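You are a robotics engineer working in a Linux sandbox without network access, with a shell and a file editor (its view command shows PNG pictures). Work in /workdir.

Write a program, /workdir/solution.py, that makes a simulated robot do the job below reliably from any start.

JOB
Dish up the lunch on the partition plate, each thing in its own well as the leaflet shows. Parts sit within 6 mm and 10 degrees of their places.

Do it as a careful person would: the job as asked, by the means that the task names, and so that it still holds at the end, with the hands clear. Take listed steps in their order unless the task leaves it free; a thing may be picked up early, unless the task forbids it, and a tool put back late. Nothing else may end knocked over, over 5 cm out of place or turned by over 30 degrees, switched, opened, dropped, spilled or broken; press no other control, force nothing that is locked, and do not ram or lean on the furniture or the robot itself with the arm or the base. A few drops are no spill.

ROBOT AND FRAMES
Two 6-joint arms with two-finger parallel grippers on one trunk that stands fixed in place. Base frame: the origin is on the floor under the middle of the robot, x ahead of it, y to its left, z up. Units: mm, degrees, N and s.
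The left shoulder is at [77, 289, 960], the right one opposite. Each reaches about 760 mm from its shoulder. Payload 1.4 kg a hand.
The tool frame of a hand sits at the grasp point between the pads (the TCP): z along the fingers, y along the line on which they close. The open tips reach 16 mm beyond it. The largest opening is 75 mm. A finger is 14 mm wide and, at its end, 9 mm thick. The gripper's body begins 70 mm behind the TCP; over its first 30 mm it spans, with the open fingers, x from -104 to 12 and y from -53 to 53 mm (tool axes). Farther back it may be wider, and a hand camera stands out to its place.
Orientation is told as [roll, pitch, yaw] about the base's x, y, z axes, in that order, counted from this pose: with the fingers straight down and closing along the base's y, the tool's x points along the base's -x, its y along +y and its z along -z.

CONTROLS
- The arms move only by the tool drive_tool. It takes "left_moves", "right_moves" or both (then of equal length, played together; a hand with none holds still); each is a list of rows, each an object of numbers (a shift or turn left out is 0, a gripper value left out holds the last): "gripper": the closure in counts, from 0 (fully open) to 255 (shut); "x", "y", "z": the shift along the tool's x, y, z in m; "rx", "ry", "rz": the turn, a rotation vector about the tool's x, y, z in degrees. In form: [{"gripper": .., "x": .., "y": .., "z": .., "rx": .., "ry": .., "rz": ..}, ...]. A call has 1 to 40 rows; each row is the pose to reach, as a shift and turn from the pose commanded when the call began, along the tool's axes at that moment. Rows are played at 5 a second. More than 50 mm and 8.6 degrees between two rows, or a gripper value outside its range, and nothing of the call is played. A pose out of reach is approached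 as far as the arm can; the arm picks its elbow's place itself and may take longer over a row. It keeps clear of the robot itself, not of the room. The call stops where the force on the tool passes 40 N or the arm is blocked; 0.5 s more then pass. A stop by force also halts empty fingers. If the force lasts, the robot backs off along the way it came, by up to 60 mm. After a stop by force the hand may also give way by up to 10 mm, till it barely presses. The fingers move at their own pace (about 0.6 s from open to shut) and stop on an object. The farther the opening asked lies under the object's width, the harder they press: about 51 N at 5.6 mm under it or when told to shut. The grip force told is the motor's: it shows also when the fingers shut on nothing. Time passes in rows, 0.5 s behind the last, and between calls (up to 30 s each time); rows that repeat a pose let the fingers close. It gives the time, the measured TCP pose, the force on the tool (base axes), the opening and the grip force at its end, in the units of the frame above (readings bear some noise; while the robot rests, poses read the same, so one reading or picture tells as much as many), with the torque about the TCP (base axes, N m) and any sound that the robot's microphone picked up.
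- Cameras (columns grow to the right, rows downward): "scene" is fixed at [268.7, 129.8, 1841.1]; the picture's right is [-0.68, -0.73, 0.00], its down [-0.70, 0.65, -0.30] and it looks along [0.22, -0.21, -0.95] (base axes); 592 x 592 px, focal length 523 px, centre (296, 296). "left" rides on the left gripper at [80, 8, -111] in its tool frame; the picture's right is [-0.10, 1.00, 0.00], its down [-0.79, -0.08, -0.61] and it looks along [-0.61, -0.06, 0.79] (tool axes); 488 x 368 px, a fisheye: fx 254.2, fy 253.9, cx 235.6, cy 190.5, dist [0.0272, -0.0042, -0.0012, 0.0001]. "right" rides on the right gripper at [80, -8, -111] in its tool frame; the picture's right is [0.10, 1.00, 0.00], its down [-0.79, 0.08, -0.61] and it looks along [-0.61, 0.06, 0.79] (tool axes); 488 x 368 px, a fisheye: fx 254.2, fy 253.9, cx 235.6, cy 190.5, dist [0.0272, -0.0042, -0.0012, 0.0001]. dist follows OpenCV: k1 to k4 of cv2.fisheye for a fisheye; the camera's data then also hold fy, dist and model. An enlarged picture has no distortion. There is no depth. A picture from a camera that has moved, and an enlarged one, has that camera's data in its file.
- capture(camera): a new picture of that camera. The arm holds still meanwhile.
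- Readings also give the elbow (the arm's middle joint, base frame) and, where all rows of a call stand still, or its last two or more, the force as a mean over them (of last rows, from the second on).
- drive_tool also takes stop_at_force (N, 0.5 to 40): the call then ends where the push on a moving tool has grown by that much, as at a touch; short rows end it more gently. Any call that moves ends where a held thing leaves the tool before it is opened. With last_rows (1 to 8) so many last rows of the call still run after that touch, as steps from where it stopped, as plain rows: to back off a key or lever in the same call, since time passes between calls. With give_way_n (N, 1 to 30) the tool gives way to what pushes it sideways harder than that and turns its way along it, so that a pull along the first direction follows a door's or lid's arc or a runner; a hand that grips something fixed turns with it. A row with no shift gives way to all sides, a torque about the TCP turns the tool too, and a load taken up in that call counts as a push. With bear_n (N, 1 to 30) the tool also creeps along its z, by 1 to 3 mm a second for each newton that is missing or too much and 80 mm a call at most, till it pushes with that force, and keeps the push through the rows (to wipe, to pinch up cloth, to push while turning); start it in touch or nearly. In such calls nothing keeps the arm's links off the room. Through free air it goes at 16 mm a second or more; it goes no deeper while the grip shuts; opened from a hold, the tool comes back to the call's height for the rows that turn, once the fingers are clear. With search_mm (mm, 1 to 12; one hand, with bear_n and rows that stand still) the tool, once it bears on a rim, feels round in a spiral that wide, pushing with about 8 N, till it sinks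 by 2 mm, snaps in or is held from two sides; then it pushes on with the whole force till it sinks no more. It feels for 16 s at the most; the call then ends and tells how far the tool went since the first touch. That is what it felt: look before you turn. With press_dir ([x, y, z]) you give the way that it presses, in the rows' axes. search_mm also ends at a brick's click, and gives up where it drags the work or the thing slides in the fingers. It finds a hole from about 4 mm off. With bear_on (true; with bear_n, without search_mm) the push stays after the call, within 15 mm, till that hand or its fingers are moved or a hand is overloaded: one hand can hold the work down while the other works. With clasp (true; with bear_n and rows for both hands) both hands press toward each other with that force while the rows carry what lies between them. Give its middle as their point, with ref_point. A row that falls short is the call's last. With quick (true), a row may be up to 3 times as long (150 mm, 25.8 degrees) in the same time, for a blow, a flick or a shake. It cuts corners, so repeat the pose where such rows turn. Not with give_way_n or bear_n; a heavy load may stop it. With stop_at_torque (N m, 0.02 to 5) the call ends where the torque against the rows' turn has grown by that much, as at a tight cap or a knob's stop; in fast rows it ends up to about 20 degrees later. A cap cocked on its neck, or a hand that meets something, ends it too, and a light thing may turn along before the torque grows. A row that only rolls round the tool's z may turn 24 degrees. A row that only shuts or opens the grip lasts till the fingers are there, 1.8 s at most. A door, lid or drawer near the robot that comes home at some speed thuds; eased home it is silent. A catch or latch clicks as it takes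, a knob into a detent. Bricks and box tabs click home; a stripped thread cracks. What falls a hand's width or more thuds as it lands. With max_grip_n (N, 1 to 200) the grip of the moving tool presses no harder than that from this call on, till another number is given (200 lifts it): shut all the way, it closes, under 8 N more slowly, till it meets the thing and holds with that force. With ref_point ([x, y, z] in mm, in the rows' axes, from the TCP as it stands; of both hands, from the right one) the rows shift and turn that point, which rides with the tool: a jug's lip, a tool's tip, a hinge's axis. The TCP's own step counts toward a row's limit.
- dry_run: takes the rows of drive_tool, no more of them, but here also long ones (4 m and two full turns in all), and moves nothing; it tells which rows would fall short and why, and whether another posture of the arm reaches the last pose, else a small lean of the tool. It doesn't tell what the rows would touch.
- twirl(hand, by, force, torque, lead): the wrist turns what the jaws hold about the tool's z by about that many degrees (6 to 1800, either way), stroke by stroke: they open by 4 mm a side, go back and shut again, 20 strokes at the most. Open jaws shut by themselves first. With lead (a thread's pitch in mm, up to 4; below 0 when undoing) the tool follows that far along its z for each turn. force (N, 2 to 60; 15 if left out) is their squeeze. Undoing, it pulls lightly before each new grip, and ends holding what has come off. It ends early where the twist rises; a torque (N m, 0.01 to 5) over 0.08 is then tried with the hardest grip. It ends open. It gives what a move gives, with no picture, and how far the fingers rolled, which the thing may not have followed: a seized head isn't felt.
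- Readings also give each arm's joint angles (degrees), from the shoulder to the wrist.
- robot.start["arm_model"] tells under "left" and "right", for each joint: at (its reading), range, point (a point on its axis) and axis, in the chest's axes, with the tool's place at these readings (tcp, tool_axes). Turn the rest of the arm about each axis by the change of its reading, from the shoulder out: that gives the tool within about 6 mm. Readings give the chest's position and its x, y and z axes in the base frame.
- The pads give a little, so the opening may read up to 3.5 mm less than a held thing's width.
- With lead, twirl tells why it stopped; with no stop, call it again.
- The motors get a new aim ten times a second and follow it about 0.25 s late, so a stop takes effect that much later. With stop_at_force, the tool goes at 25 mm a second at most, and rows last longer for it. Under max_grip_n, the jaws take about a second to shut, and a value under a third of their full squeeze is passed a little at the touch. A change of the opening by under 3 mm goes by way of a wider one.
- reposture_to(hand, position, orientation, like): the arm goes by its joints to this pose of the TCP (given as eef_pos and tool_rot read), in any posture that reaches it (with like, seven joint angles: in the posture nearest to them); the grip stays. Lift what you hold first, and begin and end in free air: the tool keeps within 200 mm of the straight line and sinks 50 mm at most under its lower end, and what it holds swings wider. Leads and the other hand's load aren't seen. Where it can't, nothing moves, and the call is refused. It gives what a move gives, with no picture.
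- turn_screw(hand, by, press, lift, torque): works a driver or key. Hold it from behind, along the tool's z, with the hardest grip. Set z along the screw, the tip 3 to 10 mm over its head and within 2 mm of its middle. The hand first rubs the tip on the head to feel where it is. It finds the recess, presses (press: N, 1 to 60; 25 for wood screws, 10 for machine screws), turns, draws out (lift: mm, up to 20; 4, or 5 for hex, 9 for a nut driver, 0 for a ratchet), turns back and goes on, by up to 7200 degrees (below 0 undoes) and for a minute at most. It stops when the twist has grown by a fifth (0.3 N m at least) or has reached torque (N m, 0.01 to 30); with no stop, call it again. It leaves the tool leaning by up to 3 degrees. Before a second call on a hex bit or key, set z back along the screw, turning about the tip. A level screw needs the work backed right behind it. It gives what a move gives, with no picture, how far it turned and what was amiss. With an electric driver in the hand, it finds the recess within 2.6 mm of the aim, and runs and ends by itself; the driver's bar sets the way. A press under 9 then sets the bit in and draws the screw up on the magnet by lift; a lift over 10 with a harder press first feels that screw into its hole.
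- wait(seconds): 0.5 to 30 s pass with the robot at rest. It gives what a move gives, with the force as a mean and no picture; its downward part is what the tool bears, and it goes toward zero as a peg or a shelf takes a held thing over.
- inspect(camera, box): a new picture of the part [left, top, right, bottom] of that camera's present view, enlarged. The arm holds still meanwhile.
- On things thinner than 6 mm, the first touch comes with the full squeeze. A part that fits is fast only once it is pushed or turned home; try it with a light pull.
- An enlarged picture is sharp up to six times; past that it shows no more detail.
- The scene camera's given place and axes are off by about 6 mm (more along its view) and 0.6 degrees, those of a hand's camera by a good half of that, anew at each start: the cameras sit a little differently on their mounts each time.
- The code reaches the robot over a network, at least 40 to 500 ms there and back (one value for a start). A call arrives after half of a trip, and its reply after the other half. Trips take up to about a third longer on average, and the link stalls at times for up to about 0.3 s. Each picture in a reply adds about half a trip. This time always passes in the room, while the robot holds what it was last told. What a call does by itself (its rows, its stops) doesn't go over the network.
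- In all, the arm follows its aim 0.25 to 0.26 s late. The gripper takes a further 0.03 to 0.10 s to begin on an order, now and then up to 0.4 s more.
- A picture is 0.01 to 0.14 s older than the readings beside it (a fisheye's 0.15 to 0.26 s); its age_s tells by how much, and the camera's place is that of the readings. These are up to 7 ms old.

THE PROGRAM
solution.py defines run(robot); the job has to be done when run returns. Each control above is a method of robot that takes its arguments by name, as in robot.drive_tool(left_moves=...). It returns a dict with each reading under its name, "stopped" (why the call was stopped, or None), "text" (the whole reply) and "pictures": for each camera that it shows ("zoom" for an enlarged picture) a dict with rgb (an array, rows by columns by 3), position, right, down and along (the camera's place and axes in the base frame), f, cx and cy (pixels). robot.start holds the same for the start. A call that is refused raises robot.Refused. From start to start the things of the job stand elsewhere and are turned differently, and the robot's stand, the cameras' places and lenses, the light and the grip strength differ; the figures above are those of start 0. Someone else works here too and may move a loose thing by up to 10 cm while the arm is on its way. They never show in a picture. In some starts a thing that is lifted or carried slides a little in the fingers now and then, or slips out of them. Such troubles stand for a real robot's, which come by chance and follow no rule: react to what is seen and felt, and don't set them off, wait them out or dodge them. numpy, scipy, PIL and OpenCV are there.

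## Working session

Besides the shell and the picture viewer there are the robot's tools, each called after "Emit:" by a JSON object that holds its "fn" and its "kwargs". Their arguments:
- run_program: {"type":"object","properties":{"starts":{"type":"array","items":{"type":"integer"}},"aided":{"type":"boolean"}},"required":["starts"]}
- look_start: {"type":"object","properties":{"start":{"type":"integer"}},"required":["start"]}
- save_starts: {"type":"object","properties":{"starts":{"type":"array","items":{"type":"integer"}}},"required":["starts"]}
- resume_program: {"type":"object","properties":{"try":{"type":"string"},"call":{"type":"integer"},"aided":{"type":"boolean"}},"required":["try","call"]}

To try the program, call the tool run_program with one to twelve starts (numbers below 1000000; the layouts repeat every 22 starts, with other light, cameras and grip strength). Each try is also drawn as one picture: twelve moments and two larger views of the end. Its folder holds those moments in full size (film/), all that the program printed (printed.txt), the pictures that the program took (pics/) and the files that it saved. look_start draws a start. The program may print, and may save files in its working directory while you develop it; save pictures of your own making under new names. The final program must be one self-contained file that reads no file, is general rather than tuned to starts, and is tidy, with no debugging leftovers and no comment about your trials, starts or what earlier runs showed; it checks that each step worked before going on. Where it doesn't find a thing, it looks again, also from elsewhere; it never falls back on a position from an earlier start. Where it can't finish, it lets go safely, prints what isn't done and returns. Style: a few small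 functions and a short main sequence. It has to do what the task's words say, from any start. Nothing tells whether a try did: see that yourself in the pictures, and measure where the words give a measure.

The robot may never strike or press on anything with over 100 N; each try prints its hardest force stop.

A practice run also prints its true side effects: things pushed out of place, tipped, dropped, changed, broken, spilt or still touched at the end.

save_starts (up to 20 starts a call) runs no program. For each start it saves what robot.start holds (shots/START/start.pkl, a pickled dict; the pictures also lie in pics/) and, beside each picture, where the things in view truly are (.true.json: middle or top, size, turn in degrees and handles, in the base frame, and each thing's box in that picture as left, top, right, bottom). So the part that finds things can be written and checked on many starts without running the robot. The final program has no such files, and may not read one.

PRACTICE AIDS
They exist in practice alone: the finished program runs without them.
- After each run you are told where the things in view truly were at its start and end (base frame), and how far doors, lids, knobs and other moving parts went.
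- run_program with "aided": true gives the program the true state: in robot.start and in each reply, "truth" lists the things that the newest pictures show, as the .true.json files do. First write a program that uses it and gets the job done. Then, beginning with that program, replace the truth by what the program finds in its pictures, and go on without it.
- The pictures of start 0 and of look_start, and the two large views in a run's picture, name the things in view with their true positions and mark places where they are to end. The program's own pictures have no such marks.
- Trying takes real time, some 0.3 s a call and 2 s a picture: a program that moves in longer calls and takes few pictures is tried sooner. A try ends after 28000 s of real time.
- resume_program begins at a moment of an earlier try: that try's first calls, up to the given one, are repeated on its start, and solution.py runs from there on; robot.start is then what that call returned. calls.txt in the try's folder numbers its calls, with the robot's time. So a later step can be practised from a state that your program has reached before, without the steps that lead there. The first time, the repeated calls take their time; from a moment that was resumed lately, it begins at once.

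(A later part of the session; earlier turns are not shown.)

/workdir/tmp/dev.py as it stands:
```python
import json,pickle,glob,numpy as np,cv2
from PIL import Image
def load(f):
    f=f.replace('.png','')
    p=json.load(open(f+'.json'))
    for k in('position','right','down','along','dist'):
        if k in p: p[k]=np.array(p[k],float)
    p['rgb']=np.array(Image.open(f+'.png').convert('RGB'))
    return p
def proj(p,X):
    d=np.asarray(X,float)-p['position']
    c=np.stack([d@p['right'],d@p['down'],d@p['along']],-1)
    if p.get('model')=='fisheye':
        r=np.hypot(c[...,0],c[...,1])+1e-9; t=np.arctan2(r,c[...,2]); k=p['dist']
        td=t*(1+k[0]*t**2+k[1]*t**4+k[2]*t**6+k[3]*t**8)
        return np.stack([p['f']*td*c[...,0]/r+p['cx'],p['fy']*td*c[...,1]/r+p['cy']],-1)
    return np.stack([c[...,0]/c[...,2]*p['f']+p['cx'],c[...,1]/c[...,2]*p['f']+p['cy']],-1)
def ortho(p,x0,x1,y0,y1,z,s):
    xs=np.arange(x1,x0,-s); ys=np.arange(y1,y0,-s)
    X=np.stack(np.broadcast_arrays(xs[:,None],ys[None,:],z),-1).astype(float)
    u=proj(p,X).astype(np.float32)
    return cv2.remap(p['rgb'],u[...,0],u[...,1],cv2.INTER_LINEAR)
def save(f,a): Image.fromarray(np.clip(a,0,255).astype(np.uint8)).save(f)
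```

```bash
cd /workdir; cat src/e_plan.py src/f_arm.py
```

```text
# ---------------------------------------------------------------- obstacles

@dataclass
class Box:
    """An obstacle that stands on the origin of its pose: a box with rounded upright edges."""
    pose: np.ndarray
    half: tuple  # of the rectangle between the middles of its round corners
    radius: float
    height: float

    def distance(self, points):
        x, y, z = np.moveaxis(carry(inv(self.pose), points), -1, 0)
        side = np.hypot(np.maximum(abs(x) - self.half[0], 0), np.maximum(abs(y) - self.half[1], 0)) - self.radius
        return np.maximum(side, abs(z - self.height / 2) - self.height / 2)


def slab(top):
    return Box(np.eye(4), (2000, 2000), 100, top)


ROBOT = [Box(np.eye(4), (148, 600), 20, 852)] + [Box(shift(*at[:2]), (0, 0), 50, 1030) for at in SHOULDERS.values()]
MAROON, LEAF, BASIN_BLUE, PAPER = (-0.85, 0.34, -0.01), (-0.57, -0.28, 0.48), (-0.6, -0.37, -0.26), (0.15, 0, 0)


def patch_points(grid, mask):
    """The points of a mask's large patches."""
    labels, _ = ndimage.label(ndimage.binary_opening(mask))
    return grid.xy[(labels > 0) & (np.bincount(labels.ravel())[labels] > 300)]


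def find_mat(scan):
    points = patch_points(scan.grid, scan.shade(MAT_TOP, MAROON) + scan.shade(MAT_TOP, LEAF) > 0.3)
    if not len(points):
        raise Mishap("the mat is not in sight")
    frame = turn("z", (cv2.minAreaRect(points.astype(np.float32))[2] + 45) % 90 - 45)
    low, high = np.percentile(points @ frame[:2, :2], [0.1, 99.9], axis=0)
    return Box(frame @ shift(*(low + high) / 2), (high - low) / 2, 0, MAT_TOP)


def find_basin(scan):
    """The blue basin on the left, and the laundry in it."""
    points = patch_points(scan.grid, scan.shade(MAT_TOP + 38, BASIN_BLUE) > 0.2)
    if not len(points):
        return []
    rows = np.unique(points[:, 0])
    middle = shift((rows[0] + rows[-1]) / 2, np.median([points[points[:, 0] == x, 1].min() for x in rows]) + 130)
    return [Box(middle, (200, 110), 20, 794), Box(middle, (160, 70), 20, 850)]


def find_leaflet(scan, mat):
    """The leaflet, by the straight edge of its foot beyond the mat."""
    paper = scan.shade(TABLE_TOP, PAPER)
    places = block(mat.half[0] + np.arange(-10, 120, 3), np.arange(-450, 0, 12), [TABLE_TOP], [0], [0], np.arange(-14, 15, 2))
    feet, strip = mat.pose @ twist(places), block([0], np.arange(-205, 206, 10), [0])
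    rise = sum(np.sign(x) * paper[scan.grid.index(carry(feet, strip + [x, 0, 0]))].sum(-1) for x in (-9, -3, 3, 9))
    return Box(feet[rise.argmax()] @ turn("y", 15) @ shift(60, 0, -30), (40, 200), 20, 360)


# ---------------------------------------------------------------- choosing how to grip and where to look from

REGRIP = 6.0  # the cost of one more pick and place


def fingertips(opening):
    return block((-7, 7), np.outer((1, -1), (opening / 2, opening / 2 + 9)).ravel(), (16,))


def hand_points(opening):
    """Points all over a hand, and how much more room than the fingers each is to have."""
    fingers = [fingertips(opening) - [0, 0, z] for z in (0, 14)]
    for corners in finger(opening, 1), finger(opening, -1):
        fingers += [corners, (corners[4:] + corners[:-4]) / 2]
    body = [block(np.linspace(-104, 12, 5), np.linspace(-53, 53, 5), (-70,)), block((-104, -45, 12), (-53, 53), (-100, -170)),
            carry(shift(88, 0, -123) @ turn("y", -38), block((-12, 12), (-22, 0, 22), (-13, 13))),
            block((35, 55), (-22, 22), (-108,))]
    fingers, body = np.vstack(fingers), np.vstack(body)
    return np.vstack([fingers, body]), np.repeat([0, 9], [len(fingers), len(body)])


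def effort(arm, tools, opening, boxes):
    """What speaks against each of these poses of the tool: strain, leaning, and want of room."""
    strain = np.maximum(*(arm.strain(shift(z=rise) @ tools) for rise in (0, 40)))
    in_reach = strain <= 1.15
    cost = 3 * strain ** 2 + 100 * np.maximum(strain - 1, 0) + 1000 * ~in_reach + 0.8 * (1 + tools[..., 2, 2])
    points, room = hand_points(opening)
    points = carry(tools[in_reach], points)
    for box in boxes:
        near = box.distance(tools[in_reach][:, :3, 3]) < 190
        crowding = np.zeros(len(near))
        crowding[near] = 4 * np.exp(np.minimum((room - box.distance(points[near])).max(-1) / 3.5, 5))
        cost[in_reach] += crowding
    return cost


def variants(kind, picking):
    """The turns of the tool round a thing that leave it the same hold, and what each costs."""
    if kind is not SPOON:
        return turn("z", np.arange(0, 360, 10)), np.zeros(36)
    yaws, rolls = block(range(-45, 46, 15), range(-10, 11, 5)).T if picking else np.zeros((2, 1))
    return HANDLE @ turn("z", yaws) @ turn("y", rolls) @ inv(HANDLE), (yaws / 30) ** 2


def grip_costs(table, arm, thing, pose, holds):
    """For each hold on the thing at that pose: the best pose of the tool, and its cost."""
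    kind, floor = thing.kind, table.floor(thing.kind, pose)
    turns, cost = variants(kind, pose is thing.pose)
    tools = pose @ turns[:, None] @ holds
    lift = np.maximum(floor - carry(tools, fingertips(kind.opening))[..., 2].min(-1), 0)
    tools[..., 2, 3] += lift
    cost = (cost[:, None] + effort(arm, tools, kind.opening, table.boxes(but=thing) + [slab(floor - 8)])
            + 8 * tools[..., 2, 1] ** 2 + (lift - lift.min()) ** 2 / 4)
    return tools[cost.argmin(0), np.arange(len(holds))], cost.min(0)


def rests(table, thing):
    """Where, in the plate's frame, a thing can be put down for a new grip."""
    kind = thing.kind
    places = [shift(x, side * y) for x, y in ((-72, 74), (42, 72), (-100, 95)) for side in (1, -1)]
    places += [shift(*WELLS["rice"][:2], -WELL_DEPTH)]
    if is_lying(kind, thing.pose):
        places = [places[-1] @ turn("z", yaw) @ LYING for yaw in range(0, 360, 15)]
    elif kind is SPOON:
        places = [shift(*SLOT) @ turn("z", yaw) for yaw in range(0, 360, 30)]
    elif kind is RICE:
        places = []
    return [place for place in places if all(
        box.distance(carry(table.plate @ place, kind.body())).min() > 5 for box in table.thing_boxes(but=thing))]


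def plan(table, thing):
    """The first leg of the cheapest way to the thing's well: the arm, its grip, and where the thing is to go."""
    for places in [thing.well], [thing.well, *rests(table, thing)]:
        options = [[grip_costs(table, arm, thing, pose, thing.kind.grips) for arm in table.arms]
                   for pose in [thing.pose, *table.plate @ np.array(places)]]
        costs = np.array([[cost for _, cost in option] for option in options])
        legs = costs[:, None] + costs + REGRIP
        steps, onward = legs.min((2, 3)), np.where(np.arange(len(costs)) == 1, 0, np.inf)
        for _ in range(2):
            onward[2:] = (steps + onward).min(1)[2:]
        total, stop = (steps[0] + onward).min(), (steps[0] + onward).argmin()
        if total < 2 * REGRIP:
            break
    if total > 80:
        raise Mishap("no grip has room and is in reach")
    hand, grip_ = np.unravel_index(legs[0, stop].argmin(), legs.shape[2:])
    return table.arms[hand], options[0][hand][0][grip_], places[stop - 1]


def viewpoint(arm, point, spin, boxes):
    """The pose of the tool, spun so about its own axis, whose camera best shows that point, and its cost."""
    lens = arm.calibration.mount[:3, 3] + np.outer((200, 225, 255, 300, 360), turn("y", -18)[:3, 2])
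    leans = turn("z", bearing(point - SHOULDERS[arm.hand])) @ turn("y", -np.arange(0, 51, 5))
    tools = np.concatenate([shift(*point) @ leans @ DOWN @ turn("z", spin) @ shift(*-seen) for seen in lens])
    cameras = (tools @ arm.calibration.mount)[:, :3, 3]
    costs = effort(arm, tools, OPEN, boxes + [slab(825)]) - 3 * sharpness(cameras - point)
    return tools[costs.argmin()], costs.min()


# ---------------------------------------------------------------- moving

def glide(hand, start, goal, pace):
    """Poses from start to goal, round the shoulder, easing in and out, at most `pace` mm apart."""
    ends = []
    for pose in start, goal:
        out = pose[:3, 3] - SHOULDERS[hand]
        roll, pitch, yaw = Rotation.from_matrix((pose @ DOWN)[:3, :3]).as_euler("xyz", degrees=True)
        ends.append(np.array([norm(out[:2]), bearing(out), out[2], roll, pitch, wrap(yaw - bearing(out))]))
    way = ends[1] - ends[0]
    length = norm([way[0], np.radians(way[1]) * max(ends[0][0], ends[1][0]), way[2]])
    angle = norm(way[3:5]) + abs(way[1] + way[5])
    shares = np.linspace(0, 1, int(1.5 * max(length, 5 * angle) / pace) + 2)[1:]
    radius, azimuth, z, roll, pitch, yaw = (ends[0] + np.outer(shares ** 2 * (3 - 2 * shares), way)).T
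    return (shift(*SHOULDERS[hand]) @ turn("z", azimuth) @ twist(np.outer(radius, np.eye(6)[0]) + np.outer(z, np.eye(6)[2]))
            @ turn("z", yaw) @ turn("y", pitch) @ turn("x", roll) @ DOWN)


class Arm:
    """One arm with its hand and camera. Its methods take and give true poses, not those that the motors read."""

    def __init__(self, robot, hand):
        self.robot, self.hand, self.side = robot, hand, np.sign(SHOULDERS[hand][1])
        self.note(robot.start)
        self.aim, self.white, self.sightings = self.read, np.zeros(3, np.float32), []
        self.thing = self.hold = None  # what it holds, and the tool's pose in the frame of that
        self.origin = None  # the tool's pose when it took hold
        self.calibration = Calibration(hand, inv(self.read) @ told_camera(robot.start["pictures"][hand]))

    def note(self, reply):
        self.read = tool_pose(reply[self.hand + "_eef_pos"], *reply[self.hand + "_tool_rot"])
        self.opening = reply[self.hand + "_grip_width"]

    def tool(self):
        return self.calibration.tool(self.read)

    def strain(self, tools):
        return Posture(self.hand, self.calibration.reading(tools)).strain()

    def drive(self, aims, opening=None, **options):
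        """Play poses, as the motors are to read them."""
        for first in range(0, len(aims), 40):
            part = aims[first:first + 40]
            rows = [dict(zip(("x", "y", "z", "rx", "ry", "rz"), (untwist(inv(self.aim) @ aim) / np.repeat([1000, 1], 3)).tolist()))
                    for aim in part]
            if opening is not None:
                rows[0]["gripper"] = round(255 * (1 - opening / OPEN))
            self.play(rows, part[-1], options)

    def play(self, rows, aim, options):
        try:
            reply = self.robot.drive_tool(**{self.hand + "_moves": rows}, **options)
        except self.robot.Refused as refusal:
            raise Mishap(str(refusal)) from refusal
        self.note(reply)
        fell_short = "out of reach" in reply["text"] and gap(self.read, aim)[0] > 5
        self.aim = self.read if reply["stopped"] or fell_short else aim
        if self.thing:
            self.thing.pose = self.tool() @ inv(self.hold)
        if reply["stopped"]:
            if "left the tool" in reply["stopped"]:
                self.thing = None
            raise Mishap(reply["stopped"])

    def set_fingers(self, opening, squeeze=200):
        self.drive([self.aim] * 2, opening, max_grip_n=squeeze)

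    def within_reach(self, tools, limit=1.0):
        """The poses, each drawn in toward the shoulder as far as it takes."""
        inward, pulls = -Posture(self.hand, tools).out, np.arange(0, 100, 2.0)
        drawn = twist(np.multiply.outer(pulls, np.c_[inward, 0 * inward])) @ tools
        return drawn[(np.maximum(self.strain(drawn), limit) + pulls[:, None] / 1000).argmin(0), np.arange(len(tools))]

    def path(self, *corners):
        pace = 32 if self.thing is None else 20
        return self.within_reach(np.concatenate([glide(self.hand, *ends, pace) for ends in zip(corners, corners[1:])]))

    def travel(self, goal, boxes, opening=None):
        """Up, across as low as leaves room, and down."""
        start, points = self.calibration.tool(self.aim), hand_points(max(self.opening, opening or 0))[0]
        if self.thing:
            points = np.vstack([points, carry(inv(self.hold), self.thing.kind.body())])
        routes = []
        for height in np.arange(min(start[2, 3], goal[2, 3], 960), 961, 12):
            ends = [shift(z=max(height - pose[2, 3], 0)) @ pose for pose in (start, goal)]
            swept = carry(self.path(*ends), points)
            routes.append((min(box.distance(swept).min() for box in boxes), ends))
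            if routes[-1][0] > 18:
                break
        ends = max(routes, key=lambda route: route[0])[1]
        self.drive(self.calibration.reading(self.path(start, *ends, goal, goal, goal)), opening)

    def reach(self, goal, **options):
        """A short, direct move. The aim leads by as much as the soft joints now trail it."""
        aim = self.calibration.reading(self.within_reach(goal[None], 1.2)[0]) @ inv(self.read) @ self.aim
        self.drive(glide(self.hand, self.aim, aim, 10), **options)

    def lower(self, goal):
        """Gently to a pose where it may touch."""
        thing = self.thing
        try:
            self.reach(goal, stop_at_force=25)
        except Mishap:
            if self.thing is not thing or gap(self.tool(), goal)[0] > 5:
                raise

    def settle(self, goal):
        for _ in range(3):
            if gap(self.tool(), goal)[0] > 0.8:
                self.reach(goal)

    def view(self):
        """A picture, taken with the arm at rest."""
        for _ in range(3):
            picture = self.robot.capture(camera=self.hand)["pictures"][self.hand]
            before, self.read = self.read, told_camera(picture) @ inv(self.calibration.told_mount)
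            if gap(before, self.read)[0] < 1.2:
                break
        return View(picture, self)
```

```bash
cd /workdir; cat src/g_table.py src/h_job.py
```

```text
# ---------------------------------------------------------------- keeping track of the table

FAINT, SURE, PLAIN = 0.25, 0.55, 0.75  # scores of a thing that is seen


class Table:
    """What is known of the plate, the things and the furniture, and the arms that work among them."""

    def __init__(self, robot):
        self.arms, self.things = [Arm(robot, hand) for hand in SHOULDERS], lunch()
        self.plate = self.mat = None
        self.working = self.arms[0]
        self.furniture = [slab(835)]

    def others(self, but):
        """The things, save these, that are known to lie somewhere."""
        but = [*but, *(arm.thing for arm in self.arms)]
        return [thing for thing in self.things if thing.pose is not None and thing not in but]

    def thing_boxes(self, but=None):
        return [Box(thing.pose, (0, thing.kind.length), thing.kind.radius, thing.kind.height) for thing in self.others([but])]

    def plate_box(self):
        return Box(self.plate @ shift(z=-106.5), PLATE_HALF - 18, 18, 100)

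    def boxes(self, but=None):
        return self.thing_boxes(but) + self.furniture + ROBOT + ([] if self.plate is None else [self.plate_box()])

    def on_plate(self, pose):
        return self.plate_box().distance(np.array([[*pose[:2, 3], TABLE_TOP]]))[0] < 0

    def floor(self, kind, pose):
        """How low the fingertips may go beside a thing at that pose."""
        return self.plate[2, 3] + 1.5 if self.on_plate(pose) else min(MAT_TOP + 1.5, kind.middle(pose)[2] - 4)

    def in_place(self, thing):
        off = inv(self.plate @ thing.well) @ thing.pose
        aside, raised = norm(thing.kind.middle(off)[:2]), thing.kind.middle(off)[2] - thing.kind.height / 2
        turned = bearing(off[:3, 0]) if thing.kind is SPOON else 0
        return norm([aside / (4 if thing.under else 5.5), raised / 9, slant(off) / 13, turned / 9]) < 1

    # -- moving about

    def park(self, arm):
        pose = tool_pose((250, arm.side * 390, 960))
        if gap(arm.tool(), pose)[0] > 60:
            arm.travel(pose, self.boxes())

    def travel(self, arm, goal, opening=None):
        for other in self.arms:
            if other is not arm:
                self.park(other)
        self.working = arm
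        arm.travel(goal, self.boxes(), opening)

    def view_from(self, arm, pose):
        self.travel(arm, pose, OPEN)
        return arm.view()

    def look_at(self, point, spins=(-40, 40)):
        """Views of a point from several sides, by the arm at work unless the other sees much better."""
        point = np.minimum(point, [np.inf, np.inf, 795])
        options = {arm: [viewpoint(arm, point, spin, self.boxes()) for spin in spins] for arm in self.arms}
        arm = min(options, key=lambda arm: np.mean([cost for _, cost in options[arm]]) - 0.8 * (arm is self.working))
        return [self.view_from(arm, pose) for pose, _ in options[arm]]

    def sweep(self, offset=0):
        """Views of all the table. Each offset gives other viewpoints."""
        x, y = min(self.plate[0, 3], 460), self.plate[1, 3]
        rows = [(x - 125, 930, 5), (x - 10, 930, 0), (x + 100, 930, -15), (x + 190, 900, -38)]
        spots = [(*row, 370) for row in rows] + [(*row, 150) for row in rows[::-1]]
        return [self.view_from(arm, tool_pose((ahead, y + arm.side * (aside + offset), z), 0, pitch, arm.side * offset))
                for arm in self.arms[::-1] for ahead, z, pitch, aside in spots]

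    # -- the plate

    def masked(self, view):
        """The view without the things that hide parts of the plate."""
        view = copy(view)
        view.free = view.free.copy()
        for thing in self.things:
            if thing.pose is not None and norm(thing.middle() - view.camera[:3, 3]) < 450:
                view.hide(carry(thing.pose, thing.kind.body()), 2)
        return view

    def move_plate(self, pose):
        for thing in self.things:
            if thing.placed:
                thing.pose = pose @ inv(self.plate) @ thing.pose
        self.plate = pose

    def refit_plate(self, views):
        """Correct the plate's pose by these views. Tells whether they let it be where it was."""
        found = fit([self.masked(view) for view in views], self.plate, PLATE_CURVES, [10, 10, 5, 0.3, 0.3, 2])
        if found.score > 0.45 and found.count > 60:
            self.move_plate(found.pose)
        return found.score > 0.3 or found.count < 100

    def find_plate(self, arm):
        """Look from one place after another till the plate is in sight. Gives the view and the plate's pose in it."""
        for x, y in (380, 60), (420, 160), (330, 120), (440, 0), (400, 260):
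            view = self.view_from(arm, tool_pose((x, arm.side * y, 930), 0, -10, -arm.side * 10))
            found = self.plate is not None and fit_plate(self.masked(view), self.plate) or search_plate(view)
            if found:
                return view, found.pose
        raise Mishap("the plate is not in sight")

    def calibrate(self, arm):
        """See the plate from many postures, to learn how the arm and its camera truly stand."""
        view, pose = self.find_plate(arm)
        arm.sightings.append(sight(view, pose))
        plate, views = calibrate([arm], level(pose)), [view]
        ahead = shift(*plate[:3, 3]) @ turn("z", bearing(plate[:3, 3] - SHOULDERS[arm.hand]))
        for x, y, z, tilt, yaw in ((-40, 0, 110, 0, 70), (-60, 60, 100, 15, 35), (-30, 0, 110, 0, 0), (-40, 0, 110, 0, -70),
                                   (-60, -60, 100, 15, -35), (20, 0, 90, 40, 0), (-100, 0, 130, 25, 0)):
            view = self.view_from(arm, ahead @ tool_pose((x, y, z), 0, -tilt, yaw))
            if found := fit_plate(view, plate):
                views.append(view)
                arm.sightings.append(sight(view, found.pose))
                plate = calibrate([arm], plate)
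        for view in views:
            view.place()
        arm.white[:] = steel_colour(views, plate)
        self.plate = plate

    # -- the things

    def survey(self):
        """Calibrate the arms, and find the plate, the furniture and all the things."""
        for arm in self.arms:
            self.calibrate(arm)
        self.plate = calibrate(self.arms, self.plate)
        views = self.sweep()
        for view in views:
            if found := fit_plate(view, self.plate, 1):
                view.arm.sightings.append(sight(view, found.pose))
        self.plate = calibrate(self.arms, self.plate)
        for view in views:
            view.place()
        scan = Scan(views, Grid((150, -650), (930, 760)))
        self.mat = find_mat(scan)
        self.furniture = [slab(TABLE_TOP), find_leaflet(scan, self.mat), *find_basin(scan)]
        self.search(views, self.things, FAINT)
        for thing in self.things:
            if thing.score < PLAIN:
                self.locate(thing, views)

    def finds(self, views, wanted, around=None):
        """Pairs of fit and kind, the best first, for these things anywhere on the table or round a point."""
        low, high = self.mat.pose[:2, 3] - self.mat.half - 70, self.mat.pose[:2, 3] + self.mat.half + (200, 70)
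        if around is not None:
            low, high = np.maximum(low, around[:2] - 230), np.minimum(high, around[:2] + 230)
        scan = Scan(views, Grid(low, np.maximum(high, low + 60)))
        points = np.insert(scan.grid.xy, 2, PLATE_TOP + 1, axis=-1)
        room = np.all([box.distance(points) > 10 for box in self.furniture + ROBOT], axis=0)
        plate = self.plate_box().distance(points - 25 * UP) < 0
        finds = [(examine(views, kind, guess), kind) for kind in dict.fromkeys(thing.kind for thing in wanted)
                 for guess in scan.guesses(kind, [room & ~plate, plate])]
        return sorted(finds, key=lambda find: -find[0].score)

    def is_free(self, kind, pose, but):
        return not any(overlap(kind, pose, other) for other in self.others(but))

    def search(self, views, wanted, least, around=None):
        """Set the poses of those of the things that are found with that score. Gives the rest."""
        wanted = list(wanted)
        for found, kind in self.finds(views, wanted, around) if wanted else ():
            thing = next((thing for thing in wanted if thing.kind is kind), None)
            if thing and found.score > least and self.is_free(kind, found.pose, wanted):
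                thing.pose, thing.score = found.pose, found.score
                wanted.remove(thing)
        return wanted

    def update(self, views, thing):
        """Find the thing and its neighbours anew in these views. Tells whether the thing was seen."""
        around, unsure = thing.middle(), []
        if self.on_plate(thing.pose):
            self.refit_plate(views)
        near = [other for other in self.others([thing]) if not other.placed and norm(other.middle() - around) < 170]
        for other in thing, *near:
            found = examine(views, other.kind, other.pose)
            if found.score > SURE and self.is_free(other.kind, found.pose, [other]):
                other.pose, other.score = found.pose, found.score
            elif other is thing or found.count > 40 and found.score < FAINT:
                unsure.append(other)
        return thing not in self.search(views, unsure, SURE, around)

    def confirm(self, thing):
        """Look closely at where the thing is thought to be, and follow it if it is near there."""
        for spins in (-40, 40), (70, 0, -70), (-40, 40):
            before = thing.middle()
            if self.update(self.look_at(before, spins), thing) and norm((thing.middle() - before)[:2]) < 25:
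                return True
        thing.pose = None
        return False

    def locate(self, thing, views=None):
        """Find the thing where it was last seen, or else anywhere on the table. Tells whether it was found."""
        if thing.pose is not None and self.confirm(thing):
            return True
        for offset in 0, 30, -30:
            finds = [found for found, kind in self.finds(views or self.sweep(offset), [thing])
                     if found.score > 0.1 and self.is_free(kind, found.pose, [thing])]
            for found in finds[:3]:
                thing.pose = found.pose
                if self.confirm(thing):
                    return True
            views = None
        return False

    def inspect(self):
        """Look over the whole plate, and unmark the things that no longer seem to be in their wells."""
        corners = carry(self.plate, np.array([[60, 90, 15], [-70, 90, 15], [-70, -90, 15], [60, -90, 15]]))
        views = [view for corner in corners for view in self.look_at(corner, (0,))]
        hidden = [thing.under for thing in self.things if thing.placed]
        for thing in self.things:
            if thing.placed and thing not in hidden:
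                best = best_views(views, thing.kind, thing.pose, 1) or views
                self.refit_plate(best)
                found = examine(best, thing.kind, thing.pose)
                thing.placed = found.score > SURE and self.in_place(replace(thing, pose=found.pose))


# ---------------------------------------------------------------- picking and placing

def backed(tool, distance):
    """The tool moved up by that much, in the plane between its fingers."""
    way = UP - tool[2, 1] * tool[:3, 1]
    return shift(*way * distance / way[2]) @ tool


def clear_of(thing, tool):
    """The tool moved up till its fingertips are over the thing."""
    return backed(tool, carry(thing.pose, thing.kind.body())[:, 2].max() - tool[2, 3] + 32)


def squared(hold):
    """The hold on the spoon once the closing fingers have turned it square to them."""
    return HANDLE @ turn("z", 90 - (bearing(hold[:3, 1]) + 90) % 180) @ inv(HANDLE) @ hold


def check_hold(arm, view):
    """See how the held thing sits between the fingers."""
    kind, guess = arm.thing.kind, view.tool @ inv(arm.hold)
    if abs(arm.opening - kind.width) > 0.2 * kind.width + 3:
        raise Mishap("the fingers do not hold it")
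    leeway = [3, 3, 2, 3, 0.01, 4] if kind is SPOON else [3, 3, 3, 4, 4, 0.01]
    found = fit_widely([view], guess, kind.curves, leeway, PLAIN, 8)
    hold = inv(found.pose) @ view.tool
    if found.score > SURE and gap(hold, arm.hold)[0] < 14:
        arm.thing.pose, arm.hold = found.pose, hold
    elif kind is RICE:
        raise Mishap("it is not seen in the fingers")


def aim(table, arm, thing, tool):
    """Come over the thing and correct the grip by a last look."""
    kind = thing.kind
    view = table.view_from(arm, clear_of(thing, tool))
    leeway = [4, 4, 1.2, 0.3, 0.3, 2 if kind is SPOON else 0.01]
    found = fit_widely([view], thing.pose, kind.curves, [2, 4, 4, 3, 0.3, 0.01] if is_lying(kind, thing.pose) else leeway, PLAIN, 4)
    if found.score < 0.45 or gap(found.pose, thing.pose)[0] > 12:
        raise Mishap("it is not where it was")
    tool, thing.pose = found.pose @ inv(thing.pose) @ tool, found.pose
    return tool


def pick(table, arm, thing, tool):
    kind, tool = thing.kind, aim(table, arm, thing, tool)
    arm.set_fingers(kind.opening)
    arm.settle(backed(clear_of(thing, tool), -6))
    arm.reach(backed(tool, 5), stop_at_force=25)
    arm.lower(tool)
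    arm.set_fingers(0, kind.squeeze)
    before, hold = thing.pose, inv(thing.pose) @ arm.tool()
    arm.thing, arm.hold, arm.origin = thing, squared(hold) if kind is SPOON else hold, arm.tool()
    arm.reach(backed(arm.tool(), 25))
    view = arm.view()
    try:
        check_hold(arm, view)
    except Mishap:
        if fit([view], before, kind.curves, [3, 3, 1, 1, 1, 1]).score > SURE:
            arm.thing, thing.pose = None, before
        raise


def put(table, arm, place):
    """Set the held thing down at that place of the plate's frame."""
    thing = arm.thing
    for _ in range(4):
        (tool,), (cost,) = grip_costs(table, arm, thing, table.plate @ place, arm.hold[None])
        if cost > 80:
            raise Mishap("its place is out of reach with this grip")
        target = inv(table.plate) @ tool @ inv(arm.hold)
        table.travel(arm, shift(z=50) @ tool)
        for rise in 16, 4:
            view = arm.view()
            check_hold(arm, view)
            if not table.refit_plate([view]) and rise == 16:
                raise Mishap("the plate is not where it was")
            goal = table.plate @ target @ arm.hold
            if (gap(goal, tool) > (12, 10)).any():
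                break
            arm.reach(shift(z=rise) @ goal, stop_at_force=25)
        else:
            arm.lower(goal)
            let_go(arm)
            thing.pose = table.plate @ place
            return
    raise Mishap("it does not keep still in the fingers")


def let_go(arm):
    thing, arm.thing = arm.thing, None
    arm.set_fingers(thing.kind.opening)
    arm.reach(clear_of(thing, arm.tool()))


def put_back(table, arm):
    """Set the held thing down where it came from, or where it touches on the way down."""
    table.travel(arm, backed(arm.origin, 30))
    with suppress(Mishap):
        arm.reach(arm.origin, stop_at_force=15)
    if arm.thing:
        let_go(arm)


def recover(table):
    """After a mishap: empty the hand, back off upward, and make sure of the plate."""
    arm = table.working
    for _ in range(3):
        with suppress(Mishap):
            if arm.thing:
                put_back(table, arm)
            if arm.tool()[2, 3] < 850:
                arm.reach(backed(arm.tool(), 30))
            return table.move_plate(level(table.find_plate(arm)[1]))
    if arm.thing:
        let_go(arm)


def serve(table, thing):
    """Bring one thing to its well, till it is seen to sit there."""
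    if thing.under:
        if not thing.under.placed:
            return
        thing.well[:2, 3] = (thing.under.well + inv(table.plate) @ thing.under.pose)[:2, 3] / 2
    for _ in range(9):
        try:
            if not table.locate(thing):
                return
            thing.placed = table.in_place(thing)
            if thing.placed:
                return
            arm, tool, place = plan(table, thing)
            pick(table, arm, thing, tool)
            put(table, arm, place)
        except Mishap as mishap:
            print(f"{thing.kind.name}: {mishap}")
            recover(table)


def serve_all(table):
    for thing in table.things:
        if not thing.placed:
            serve(table, thing)


def run(robot):
    table = Table(robot)
    try:
        table.survey()
        serve_all(table)
        table.inspect()
        serve_all(table)
        for arm in table.arms:
            table.park(arm)
    except Mishap as mishap:
        print(f"Stopped: {mishap}")
    for thing in table.things:
        if not thing.placed:
            print(f"Not done: the {thing.kind.name} is not seen in its well.")
```

```bash
cd /workdir; cat exp/dev.py; cat show.sh brief.sh; cat tmp/lib.py; cat tmp/ed.py; ls runs | tail -20
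```

```text
# ================================================================ development only
import pickle, time, traceback
np.set_printoptions(suppress=True, precision=1, linewidth=200)
LOG, NAMES = [], {'dal c':'dal cup','rasam':'rasam cup','green':'greens cup','curd ':'curd cup','small':'tumbler','rice ':'rice bowl','spice':'spice powder cup','cashe':'cashew cup','vadai':'vadai','jagge':'jaggery cake','sesam':'sesame ball','blue-':'spoon'}
class S: table=None; stage=''; truth=None; calls=0; clock=0
class Proxy:
    def __init__(s, robot): s.robot, s.start, s.Refused = robot, robot.start, robot.Refused; S.truth = robot.start.get('truth')
    def snap(s):
        T = S.table
        return dict(stage=S.stage, call=S.calls, plate=None if T is None else T.plate, things=[] if T is None else [(t.kind.name, t.pose, t.placed) for t in T.things],
                    holds={} if T is None else {a.hand: (a.thing.kind.name, a.hold) for a in T.arms if a.thing})
    def drive_tool(s, **kw):
        r = s.robot.drive_tool(**kw); S.calls += 1; S.clock = r['clock']
        odd = [l for l in r['text'].split('\n') if l and not l.startswith(('stopped in', 'left_', 'right_', 'chest', 'clock', 'truth', 'left joints', 'right joints', 'stops so far'))]
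        if odd: print('      !!', S.calls, S.stage, str(odd)[:400])
        LOG.append(dict(s.snap(), kw=kw, r={k: v for k, v in r.items() if k not in ('pictures',)}))
        return r
    def capture(s, camera):
        r = s.robot.capture(camera=camera); S.calls += 1; S.truth = r.get('truth', S.truth)
        LOG.append(dict(s.snap(), hand=camera, pic=r['pictures'][camera], opening={a.hand: a.opening for a in S.table.arms}[camera], truth=r.get('truth')))
        return r
def true_of(thing):
    if not S.truth or thing.pose is None: return ''
    P = [t for t in S.truth if 'plate' in t['name']]; C = [t for t in S.truth if NAMES.get(t['name'][:5]) == thing.kind.name]
    if not P or not C: return ''
    W = S.table.plate @ inv(shift(*P[0]['centre'][:2], 764) @ turn('z', P[0]['yaw'] + 90))
    d = [thing.middle() - carry(W, np.array([t['centre']]))[0] for t in C]; i = np.argmin(norm(d, axis=1))
    return f"err {d[i]} t{C[i]['tilt']}"
def show(thing): return 'None' if thing.pose is None else f"{thing.score:.2f} {thing.middle()} t{slant(thing.pose):.0f} {true_of(thing)}"
def traced(owner, name, after):
    f = owner[name] if isinstance(owner, dict) else getattr(owner, name)
    def g(*a, **k):
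        old, S.stage = S.stage, S.stage + '/' + name
        try:
            r = f(*a, **k); after(r, *a); return r
        finally: S.stage = old
    owner.__setitem__(name, g) if isinstance(owner, dict) else setattr(owner, name, g)
def say(*a): print(f'[{S.calls} {S.clock:.0f}s]', *a)
def angles(T): return Rotation.from_matrix((T @ DOWN)[:3, :3]).as_euler('xyz', degrees=True)
G = globals()
traced(Table, '__init__', lambda r, t, robot: setattr(S, 'table', t))
traced(Table, 'survey', lambda r, t: [say('plate', untwist(t.plate), [(a.hand, len(a.sightings), a.calibration.offsets) for a in t.arms])] + [print('   ', x.kind.name, show(x)) for x in t.things])
traced(Table, 'locate', lambda r, t, x, *a: say('located', x.kind.name, show(x), *(('off', x.kind.middle(inv(t.plate @ x.well) @ x.pose) - UP * x.kind.height / 2, 'OK' if t.in_place(x) else 'NOT') if r and t.on_plate(x.pose) else ())))
traced(Table, 'update', lambda r, t, v, x: r or say('  not seen', x.kind.name))
traced(Table, 'inspect', lambda r, t: say('inspected', [x.kind.name for x in t.things if not x.placed]))
traced(G, 'recover', lambda *a: None)
traced(G, 'aim', lambda r, t, a, x, tool: say('  aim', r[:3, 3] - tool[:3, 3]))
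traced(Table, 'sweep', lambda r, *a: say('sweep'))
traced(Table, 'refit_plate', lambda r, *a: r or say('plate refit failed'))
traced(G, 'plan', lambda r, t, x: say('  plan', r[0].hand, r[1][:3, 3], angles(r[1]), 'well' if r[2] is x.well else f'rest {r[2][:3, 3]} {bearing(r[2][:3, 2]):.0f}'))
traced(G, 'pick', lambda r, *a: None)
traced(G, 'put', lambda r, *a: None)
traced(G, 'let_go', lambda r, a: None)
traced(G, 'check_hold', lambda r, a, v: say('  hold', a.opening, carry(inv(a.hold), UP[None] * a.thing.kind.height / 2)[0], show(a.thing)))
_run = run
def run(robot):
    t0 = time.time()
    try: _run(Proxy(robot))
    except Exception: print(traceback.format_exc())
    T = S.table
    pickle.dump(dict(log=LOG, start={k: v for k, v in robot.start.items()}, cal={a.hand: dict(a.calibration.__dict__) for a in T.arms}, white={a.hand: a.white for a in T.arms},
                     furniture=[b.__dict__ for b in T.furniture], mat=T.mat and T.mat.__dict__), open('log.pkl', 'wb'))
    say('end, real %.0fs cpu %.0fs' % (time.time() - t0, time.process_time()))
    if S.truth:
        last = {}
        for e in LOG[-60:]:
            if e.get('truth'): last.update({n: [t for t in e['truth'] if t['name'] == n] for n in {t['name'] for t in e['truth']}})
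        P = last['partition plate'][0]; P = shift(*P['centre'][:2], 764) @ turn('z', P['yaw'] + 90)
        for x in T.things:
            C = [t for n in last for t in last[n] if NAMES.get(n[:5]) == x.kind.name]
            if C:
                d = [carry(inv(P @ x.well), np.array([t['centre']]))[0] - UP * x.kind.height / 2 for t in C]; i = np.argmin(norm(d, axis=1))
                print('FINAL', x.kind.name, d[i], 'tilt', C[i]['tilt'], 'yaw %.0f' % wrap(C[i]['yaw'] + 90 - bearing(P[:3, 0])) if x.kind is SPOON else '', 'BAD' if norm(d[i]) > 5 or C[i]['tilt'] > 8 else '')
    print('\n' * 3000)
#!/bin/sh
grep -v '^$' /workdir/runs/$1*/printed.txt -h | cut -c1-${2:-220}
#!/bin/sh
# brief.sh RUNDIR : only the unusual lines
grep -v '^$' /workdir/runs/$1*/printed.txt -h | grep -v '  hold \|  aim \|^    \w.* [01]\.[89]. \[\|^    \w.* 1\... \[\|plan .* well$\| OK$\|FINAL.* $' | grep -v 'located.* \(0\.[7-9]\|1\.\).*t[0-9]*$' | cut -c1-${2:-170}
import glob,sys,pickle,time,json
for f in sorted(glob.glob('/workdir/src/*.py')): exec(compile(open(f).read(),f,'exec'))
from PIL import Image
np.set_printoptions(suppress=True,precision=2,linewidth=200)
def save(f,a): Image.fromarray(np.clip(a,0,255).astype(np.uint8)).save(f)
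def rd(e): return tool_pose(e['r'][e['hand']+'_eef_pos'],*e['r'][e['hand']+'_tool_rot'])
def told(e):
    p=e['pic']; return inv(rd(e))@twist(np.r_[p['position'],Rotation.from_matrix(np.stack([p['right'],p['down'],p['along']],1)).as_rotvec(degrees=True)])
from types import SimpleNamespace as NS
def mkview(e,cal): return View(e['pic'],NS(read=rd(e),opening=e['r'][e['hand']+'_grip_width'],calibration=cal,white=np.zeros(3,np.float32)))
def true_plate(truth):
    t=[t for t in truth if 'plate' in t['name']][0]; return shift(*t['centre'][:2],764)@turn('z',t['yaw']+90)
def draw(v,pose,curves,im=None,k=2,col=(0,255,255)):
    if im is None: im=cv2.resize(v.lens['rgb'],None,fx=k,fy=k,interpolation=cv2.INTER_CUBIC)
    for c in curves:
        for u in v.pixels(carry(pose,c.trace(v,pose)[0])):
            if abs(u).max()<3000: cv2.circle(im,tuple(((u+.5)*k*16-8).astype(int).tolist()),12,col,-1,cv2.LINE_AA,4)
    return im
def sheet(f,ims,cols):
    ims=list(ims)
    while len(ims)%cols: ims.append(ims[0]*0)
    save(f,np.vstack([np.hstack(ims[i:i+cols]) for i in range(0,len(ims),cols)]))
def loadrun(s):
    D=pickle.load(open(f'runs/008_start{s}/log.pkl','rb')); D['cal'],plate=pickle.load(open(f'tmp/cal{s}.pkl','rb'))
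    D['plate']=plate; D['W']=plate@inv(true_plate(D['truth']))
    for e in D['log']: e['v']=mkview(e,D['cal'][e['hand']])
    for h in SHOULDERS:
        V=[e['v'] for e in D['log'] if e['hand']==h]; w=steel_colour(V[:13],plate)
        for v in V: v.white=w
    return D
NAMES={'dal c':'dal','rasam':'rasam','green':'greens','curd ':'curd','small':'tumbler','rice ':'rice','spice':'spice','cashe':'cashew','vadai':'vadai','jagge':'cake','sesam':'ball','blue-':'spoon'}
def crop(v,centre,half,size=200):
    u=v.pixels(np.array([centre],float))[0]; w=half*v.lens['f']/norm(centre-v.camera[:3,3]); k=size/2/w
    A=np.array([[k,0,size/2-k*u[0]],[0,k,size/2-k*u[1]]])
    return cv2.warpAffine(v.lens['rgb'],A,(size,size),flags=cv2.INTER_CUBIC),A
def over(im,A,v,pose,curves,col=(0,255,255)):
    for c in curves:
        for p in v.pixels(carry(pose,c.trace(v,pose)[0])): cv2.circle(im,tuple((A@[*p,1]*16).astype(int).tolist()),10,col,-1,cv2.LINE_AA,4)
    return im
def now(e):
    t=e['thing']; c=[x for x in e['truth'] if x['name']==t['name']]
    return min(c,key=lambda x:norm(np.array(x['centre'])-t['centre'])) if c else t
KN={'dal':DAL,'rasam':RASAM,'greens':GREENS,'curd':CURD,'tumbler':TUMBLER,'rice':RICE,'spice':SPICE,'cashew':CASHEW,'vadai':VADAI,'cake':CAKE,'ball':BALL,'spoon':SPOON}
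BYNAME={k.name:k for k in KN.values()}
def load(run):
    D=pickle.load(open(glob.glob(f'/workdir/runs/{run}*/log.pkl')[0],'rb')); D['C']={}
    for h,c in D['cal'].items(): D['C'][h]=Calibration.__new__(Calibration); D['C'][h].__dict__.update(c)
    D['caps']=[e for e in D['log'] if 'pic' in e]
    return D
def vw(D,e):
    c=D['C'][e['hand']]; return View(e['pic'],NS(read=told_camera(e['pic'])@inv(c.told_mount),opening=e['opening'],calibration=c,white=D['white'][e['hand']]))
def truths(e,key): return [t for t in e['truth'] if NAMES.get(t['name'][:5])==key]
def sub(f,a,b):
    f=[p for p in __import__('glob').glob('/workdir/src/*.py') if p.split('/')[-1].startswith(f)][0] if len(f)==1 else f
    s=open(f).read(); assert s.count(a)==1,(f,a,s.count(a)); open(f,'w').write(s.replace(a,b))
004_start16
005_start10
005_start13
006_start16
006_start8
007_start13
008_start0
008_start11
008_start2
008_start6
008_start7
008_start9
009_start0
010_start0
011_start8
012_start8
013_start1
013_start10
013_start2
013_start8
```

```bash
cd /workdir; ls runs/013_start2 runs/013_start2/film; ls runs/013_start2/pics | wc -l; ./brief.sh 013_start2 | head -120
```

```text
runs/013_start2:
calls.txt
film
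film.png
log.pkl
pics
printed.txt
solution.py

runs/013_start2/film:
00_0s.png
01_95s.png
02_247s.png
03_491s.png
04_964s.png
05_1346s.png
06_1857s.png
07_2539s.png
08_3469s.png
09_4062s.png
10_4750s.png
11_5370s.png
1936
[69 142s] sweep
[73 185s] located tumbler 0.61 [682.2 189.9 761.9] t83 err [ 3.4 -0.  -4.1] t85
[73 185s] plate [437.6  28.6 764.    0.    0.    1. ] [('left', 13, array([ 0.4, -0.3, -0.4,  1.3,  1.9,  3.3])), ('right', 13, array([ 1.1, -0.8, -0.4, -1.3,  0.1,  0.3]
    tumbler 0.61 [682.2 189.9 761.9] t83 err [ 3.4 -0.  -4.1] t85
dal cup: stopped in row 1 (left hand): the held thing left the tool; the commanded pose is now the measured one
curd cup: stopped in row 35 (left hand): the held thing left the tool; the commanded pose is now the measured one
[248 550s] located tumbler 0.56 [682.5 189.6 762. ] t83 err [ 5.1 -0.  -2.6] t85
[248 550s]   plan left [679.2 189.9 768.7] [ -0.4 -37.1  -5.1] rest [-21.8  34.7  13.2] -75
[273 600s]   not seen tumbler
[280 622s]   not seen tumbler
[285 638s]   not seen tumbler
[319 701s] sweep
[324 727s]   not seen tumbler
[332 746s]   not seen tumbler
[337 761s]   not seen tumbler
[350 808s]   not seen tumbler
[355 824s]   not seen tumbler
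[360 850s]   not seen tumbler
[366 873s]   not seen tumbler
[370 889s]   not seen tumbler
[404 944s] sweep
[409 971s]   not seen tumbler
[417 990s]   not seen tumbler
[422 1004s]   not seen tumbler
[428 1032s]   not seen tumbler
[434 1052s]   not seen tumbler
[438 1067s]   not seen tumbler
[449 1109s]   not seen tumbler
[453 1125s]   not seen tumbler
[486 1185s] sweep
[491 1212s]   not seen tumbler
[499 1238s]   not seen tumbler
[504 1259s]   not seen tumbler
[510 1290s]   not seen tumbler
[516 1313s]   not seen tumbler
[521 1330s]   not seen tumbler
[525 1346s]   not seen tumbler
[531 1361s]   not seen tumbler
[535 1375s]   not seen tumbler
[535 1375s] located tumbler None
rice bowl: stopped in row 14 (left hand): the held thing left the tool; the commanded pose is now the measured one
rice bowl: the fingers do not hold it
rice bowl: stopped in row 8 (left hand): the held thing left the tool; the commanded pose is now the measured one
rice bowl: it is not seen in the fingers
rice bowl: it is not seen in the fingers
rice bowl: it is not seen in the fingers
rice bowl: it is not seen in the fingers
rice bowl: it is not seen in the fingers
rice bowl: stopped in row 14 (left hand): the held thing left the tool; the commanded pose is now the measured one
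[899 2162s]   plan right [ 278.7 -272.3  768.3] [-1.2  5.9 -0.5] rest [-72. -74.   0.] 0
[921 2204s] located vadai 0.94 [368.2 -45.1 771.8] t0 err [ 1.5  2.1 -1.3] t0 off [ -97.9 -205.7  -11.4] NOT
[937 2234s] plate refit failed
vadai: the plate is not where it was
[949 2266s] located vadai 0.99 [368.6 -50.3 772.6] t0 err [ 1.7 -1.4 -0.9] t0 off [-139.8 -276.3  -11. ] NOT
[1096 2592s] inspected ['curd cup', 'tumbler', 'rice bowl', 'jaggery cake', 'sesame ball']
[1100 2606s]   not seen curd cup
[1107 2625s]   not seen curd cup
[1111 2639s]   not seen curd cup
[1145 2698s] sweep
[1149 2714s]   not seen curd cup
[1190 2790s] sweep
[1196 2813s]   not seen tumbler
[1202 2839s]   not seen tumbler
[1207 2860s]   not seen tumbler
[1212 2882s]   not seen tumbler
[1218 2897s]   not seen tumbler
[1222 2910s]   not seen tumbler
[1226 2927s]   not seen tumbler
[1232 2946s]   not seen tumbler
[1236 2961s]   not seen tumbler
[1269 3015s] sweep
[1274 3038s]   not seen tumbler
[1282 3055s]   not seen tumbler
[1287 3068s]   not seen tumbler
[1295 3090s]   not seen tumbler
[1303 3113s]   not seen tumbler
[1310 3131s]   not seen tumbler
[1315 3156s]   not seen tumbler
[1321 3175s]   not seen tumbler
[1325 3190s]   not seen tumbler
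[1358 3247s] sweep
[1363 3272s]   not seen tumbler
[1370 3295s]   not seen tumbler
[1375 3314s]   not seen tumbler
[1381 3341s]   not seen tumbler
[1387 3363s]   not seen tumbler
[1392 3379s]   not seen tumbler
[1397 3399s]   not seen tumbler
[1403 3418s]   not seen tumbler
[1407 3432s]   not seen tumbler
[1407 3432s] located tumbler None
[1412 3452s]   not seen rice bowl
[1420 3469s]   not seen rice bowl
[1424 3482s]   not seen rice bowl
[1458 3538s] sweep
[1463 3557s]   not seen rice bowl
[1470 3574s]   not seen rice bowl
[1475 3587s]   not seen rice bowl
[1480 3607s]   not seen rice bowl
[1486 3626s]   not seen rice bowl
[1490 3639s]   not seen rice bowl
[1495 3658s]   not seen rice bowl
[1501 3677s]   not seen rice bowl
[1505 3690s]   not seen rice bowl
[1539 3743s] sweep
[1543 3760s]   not seen rice bowl
[1550 3777s]   not seen rice bowl
[1554 3790s]   not seen rice bowl
[1559 3810s]   not seen rice bowl
[1565 3830s]   not seen rice bowl
[1569 3843s]   not seen rice bowl
[1573 3862s]   not seen rice bowl
[1579 3881s]   not seen rice bowl
[1583 3895s]   not seen rice bowl
[1616 3950s] sweep
[1620 3970s]   not seen rice bowl
[1627 3987s]   not seen rice bowl
[1631 4000s]   not seen rice bowl
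[1636 4020s]   not seen rice bowl
[1642 4039s]   not seen rice bowl
```

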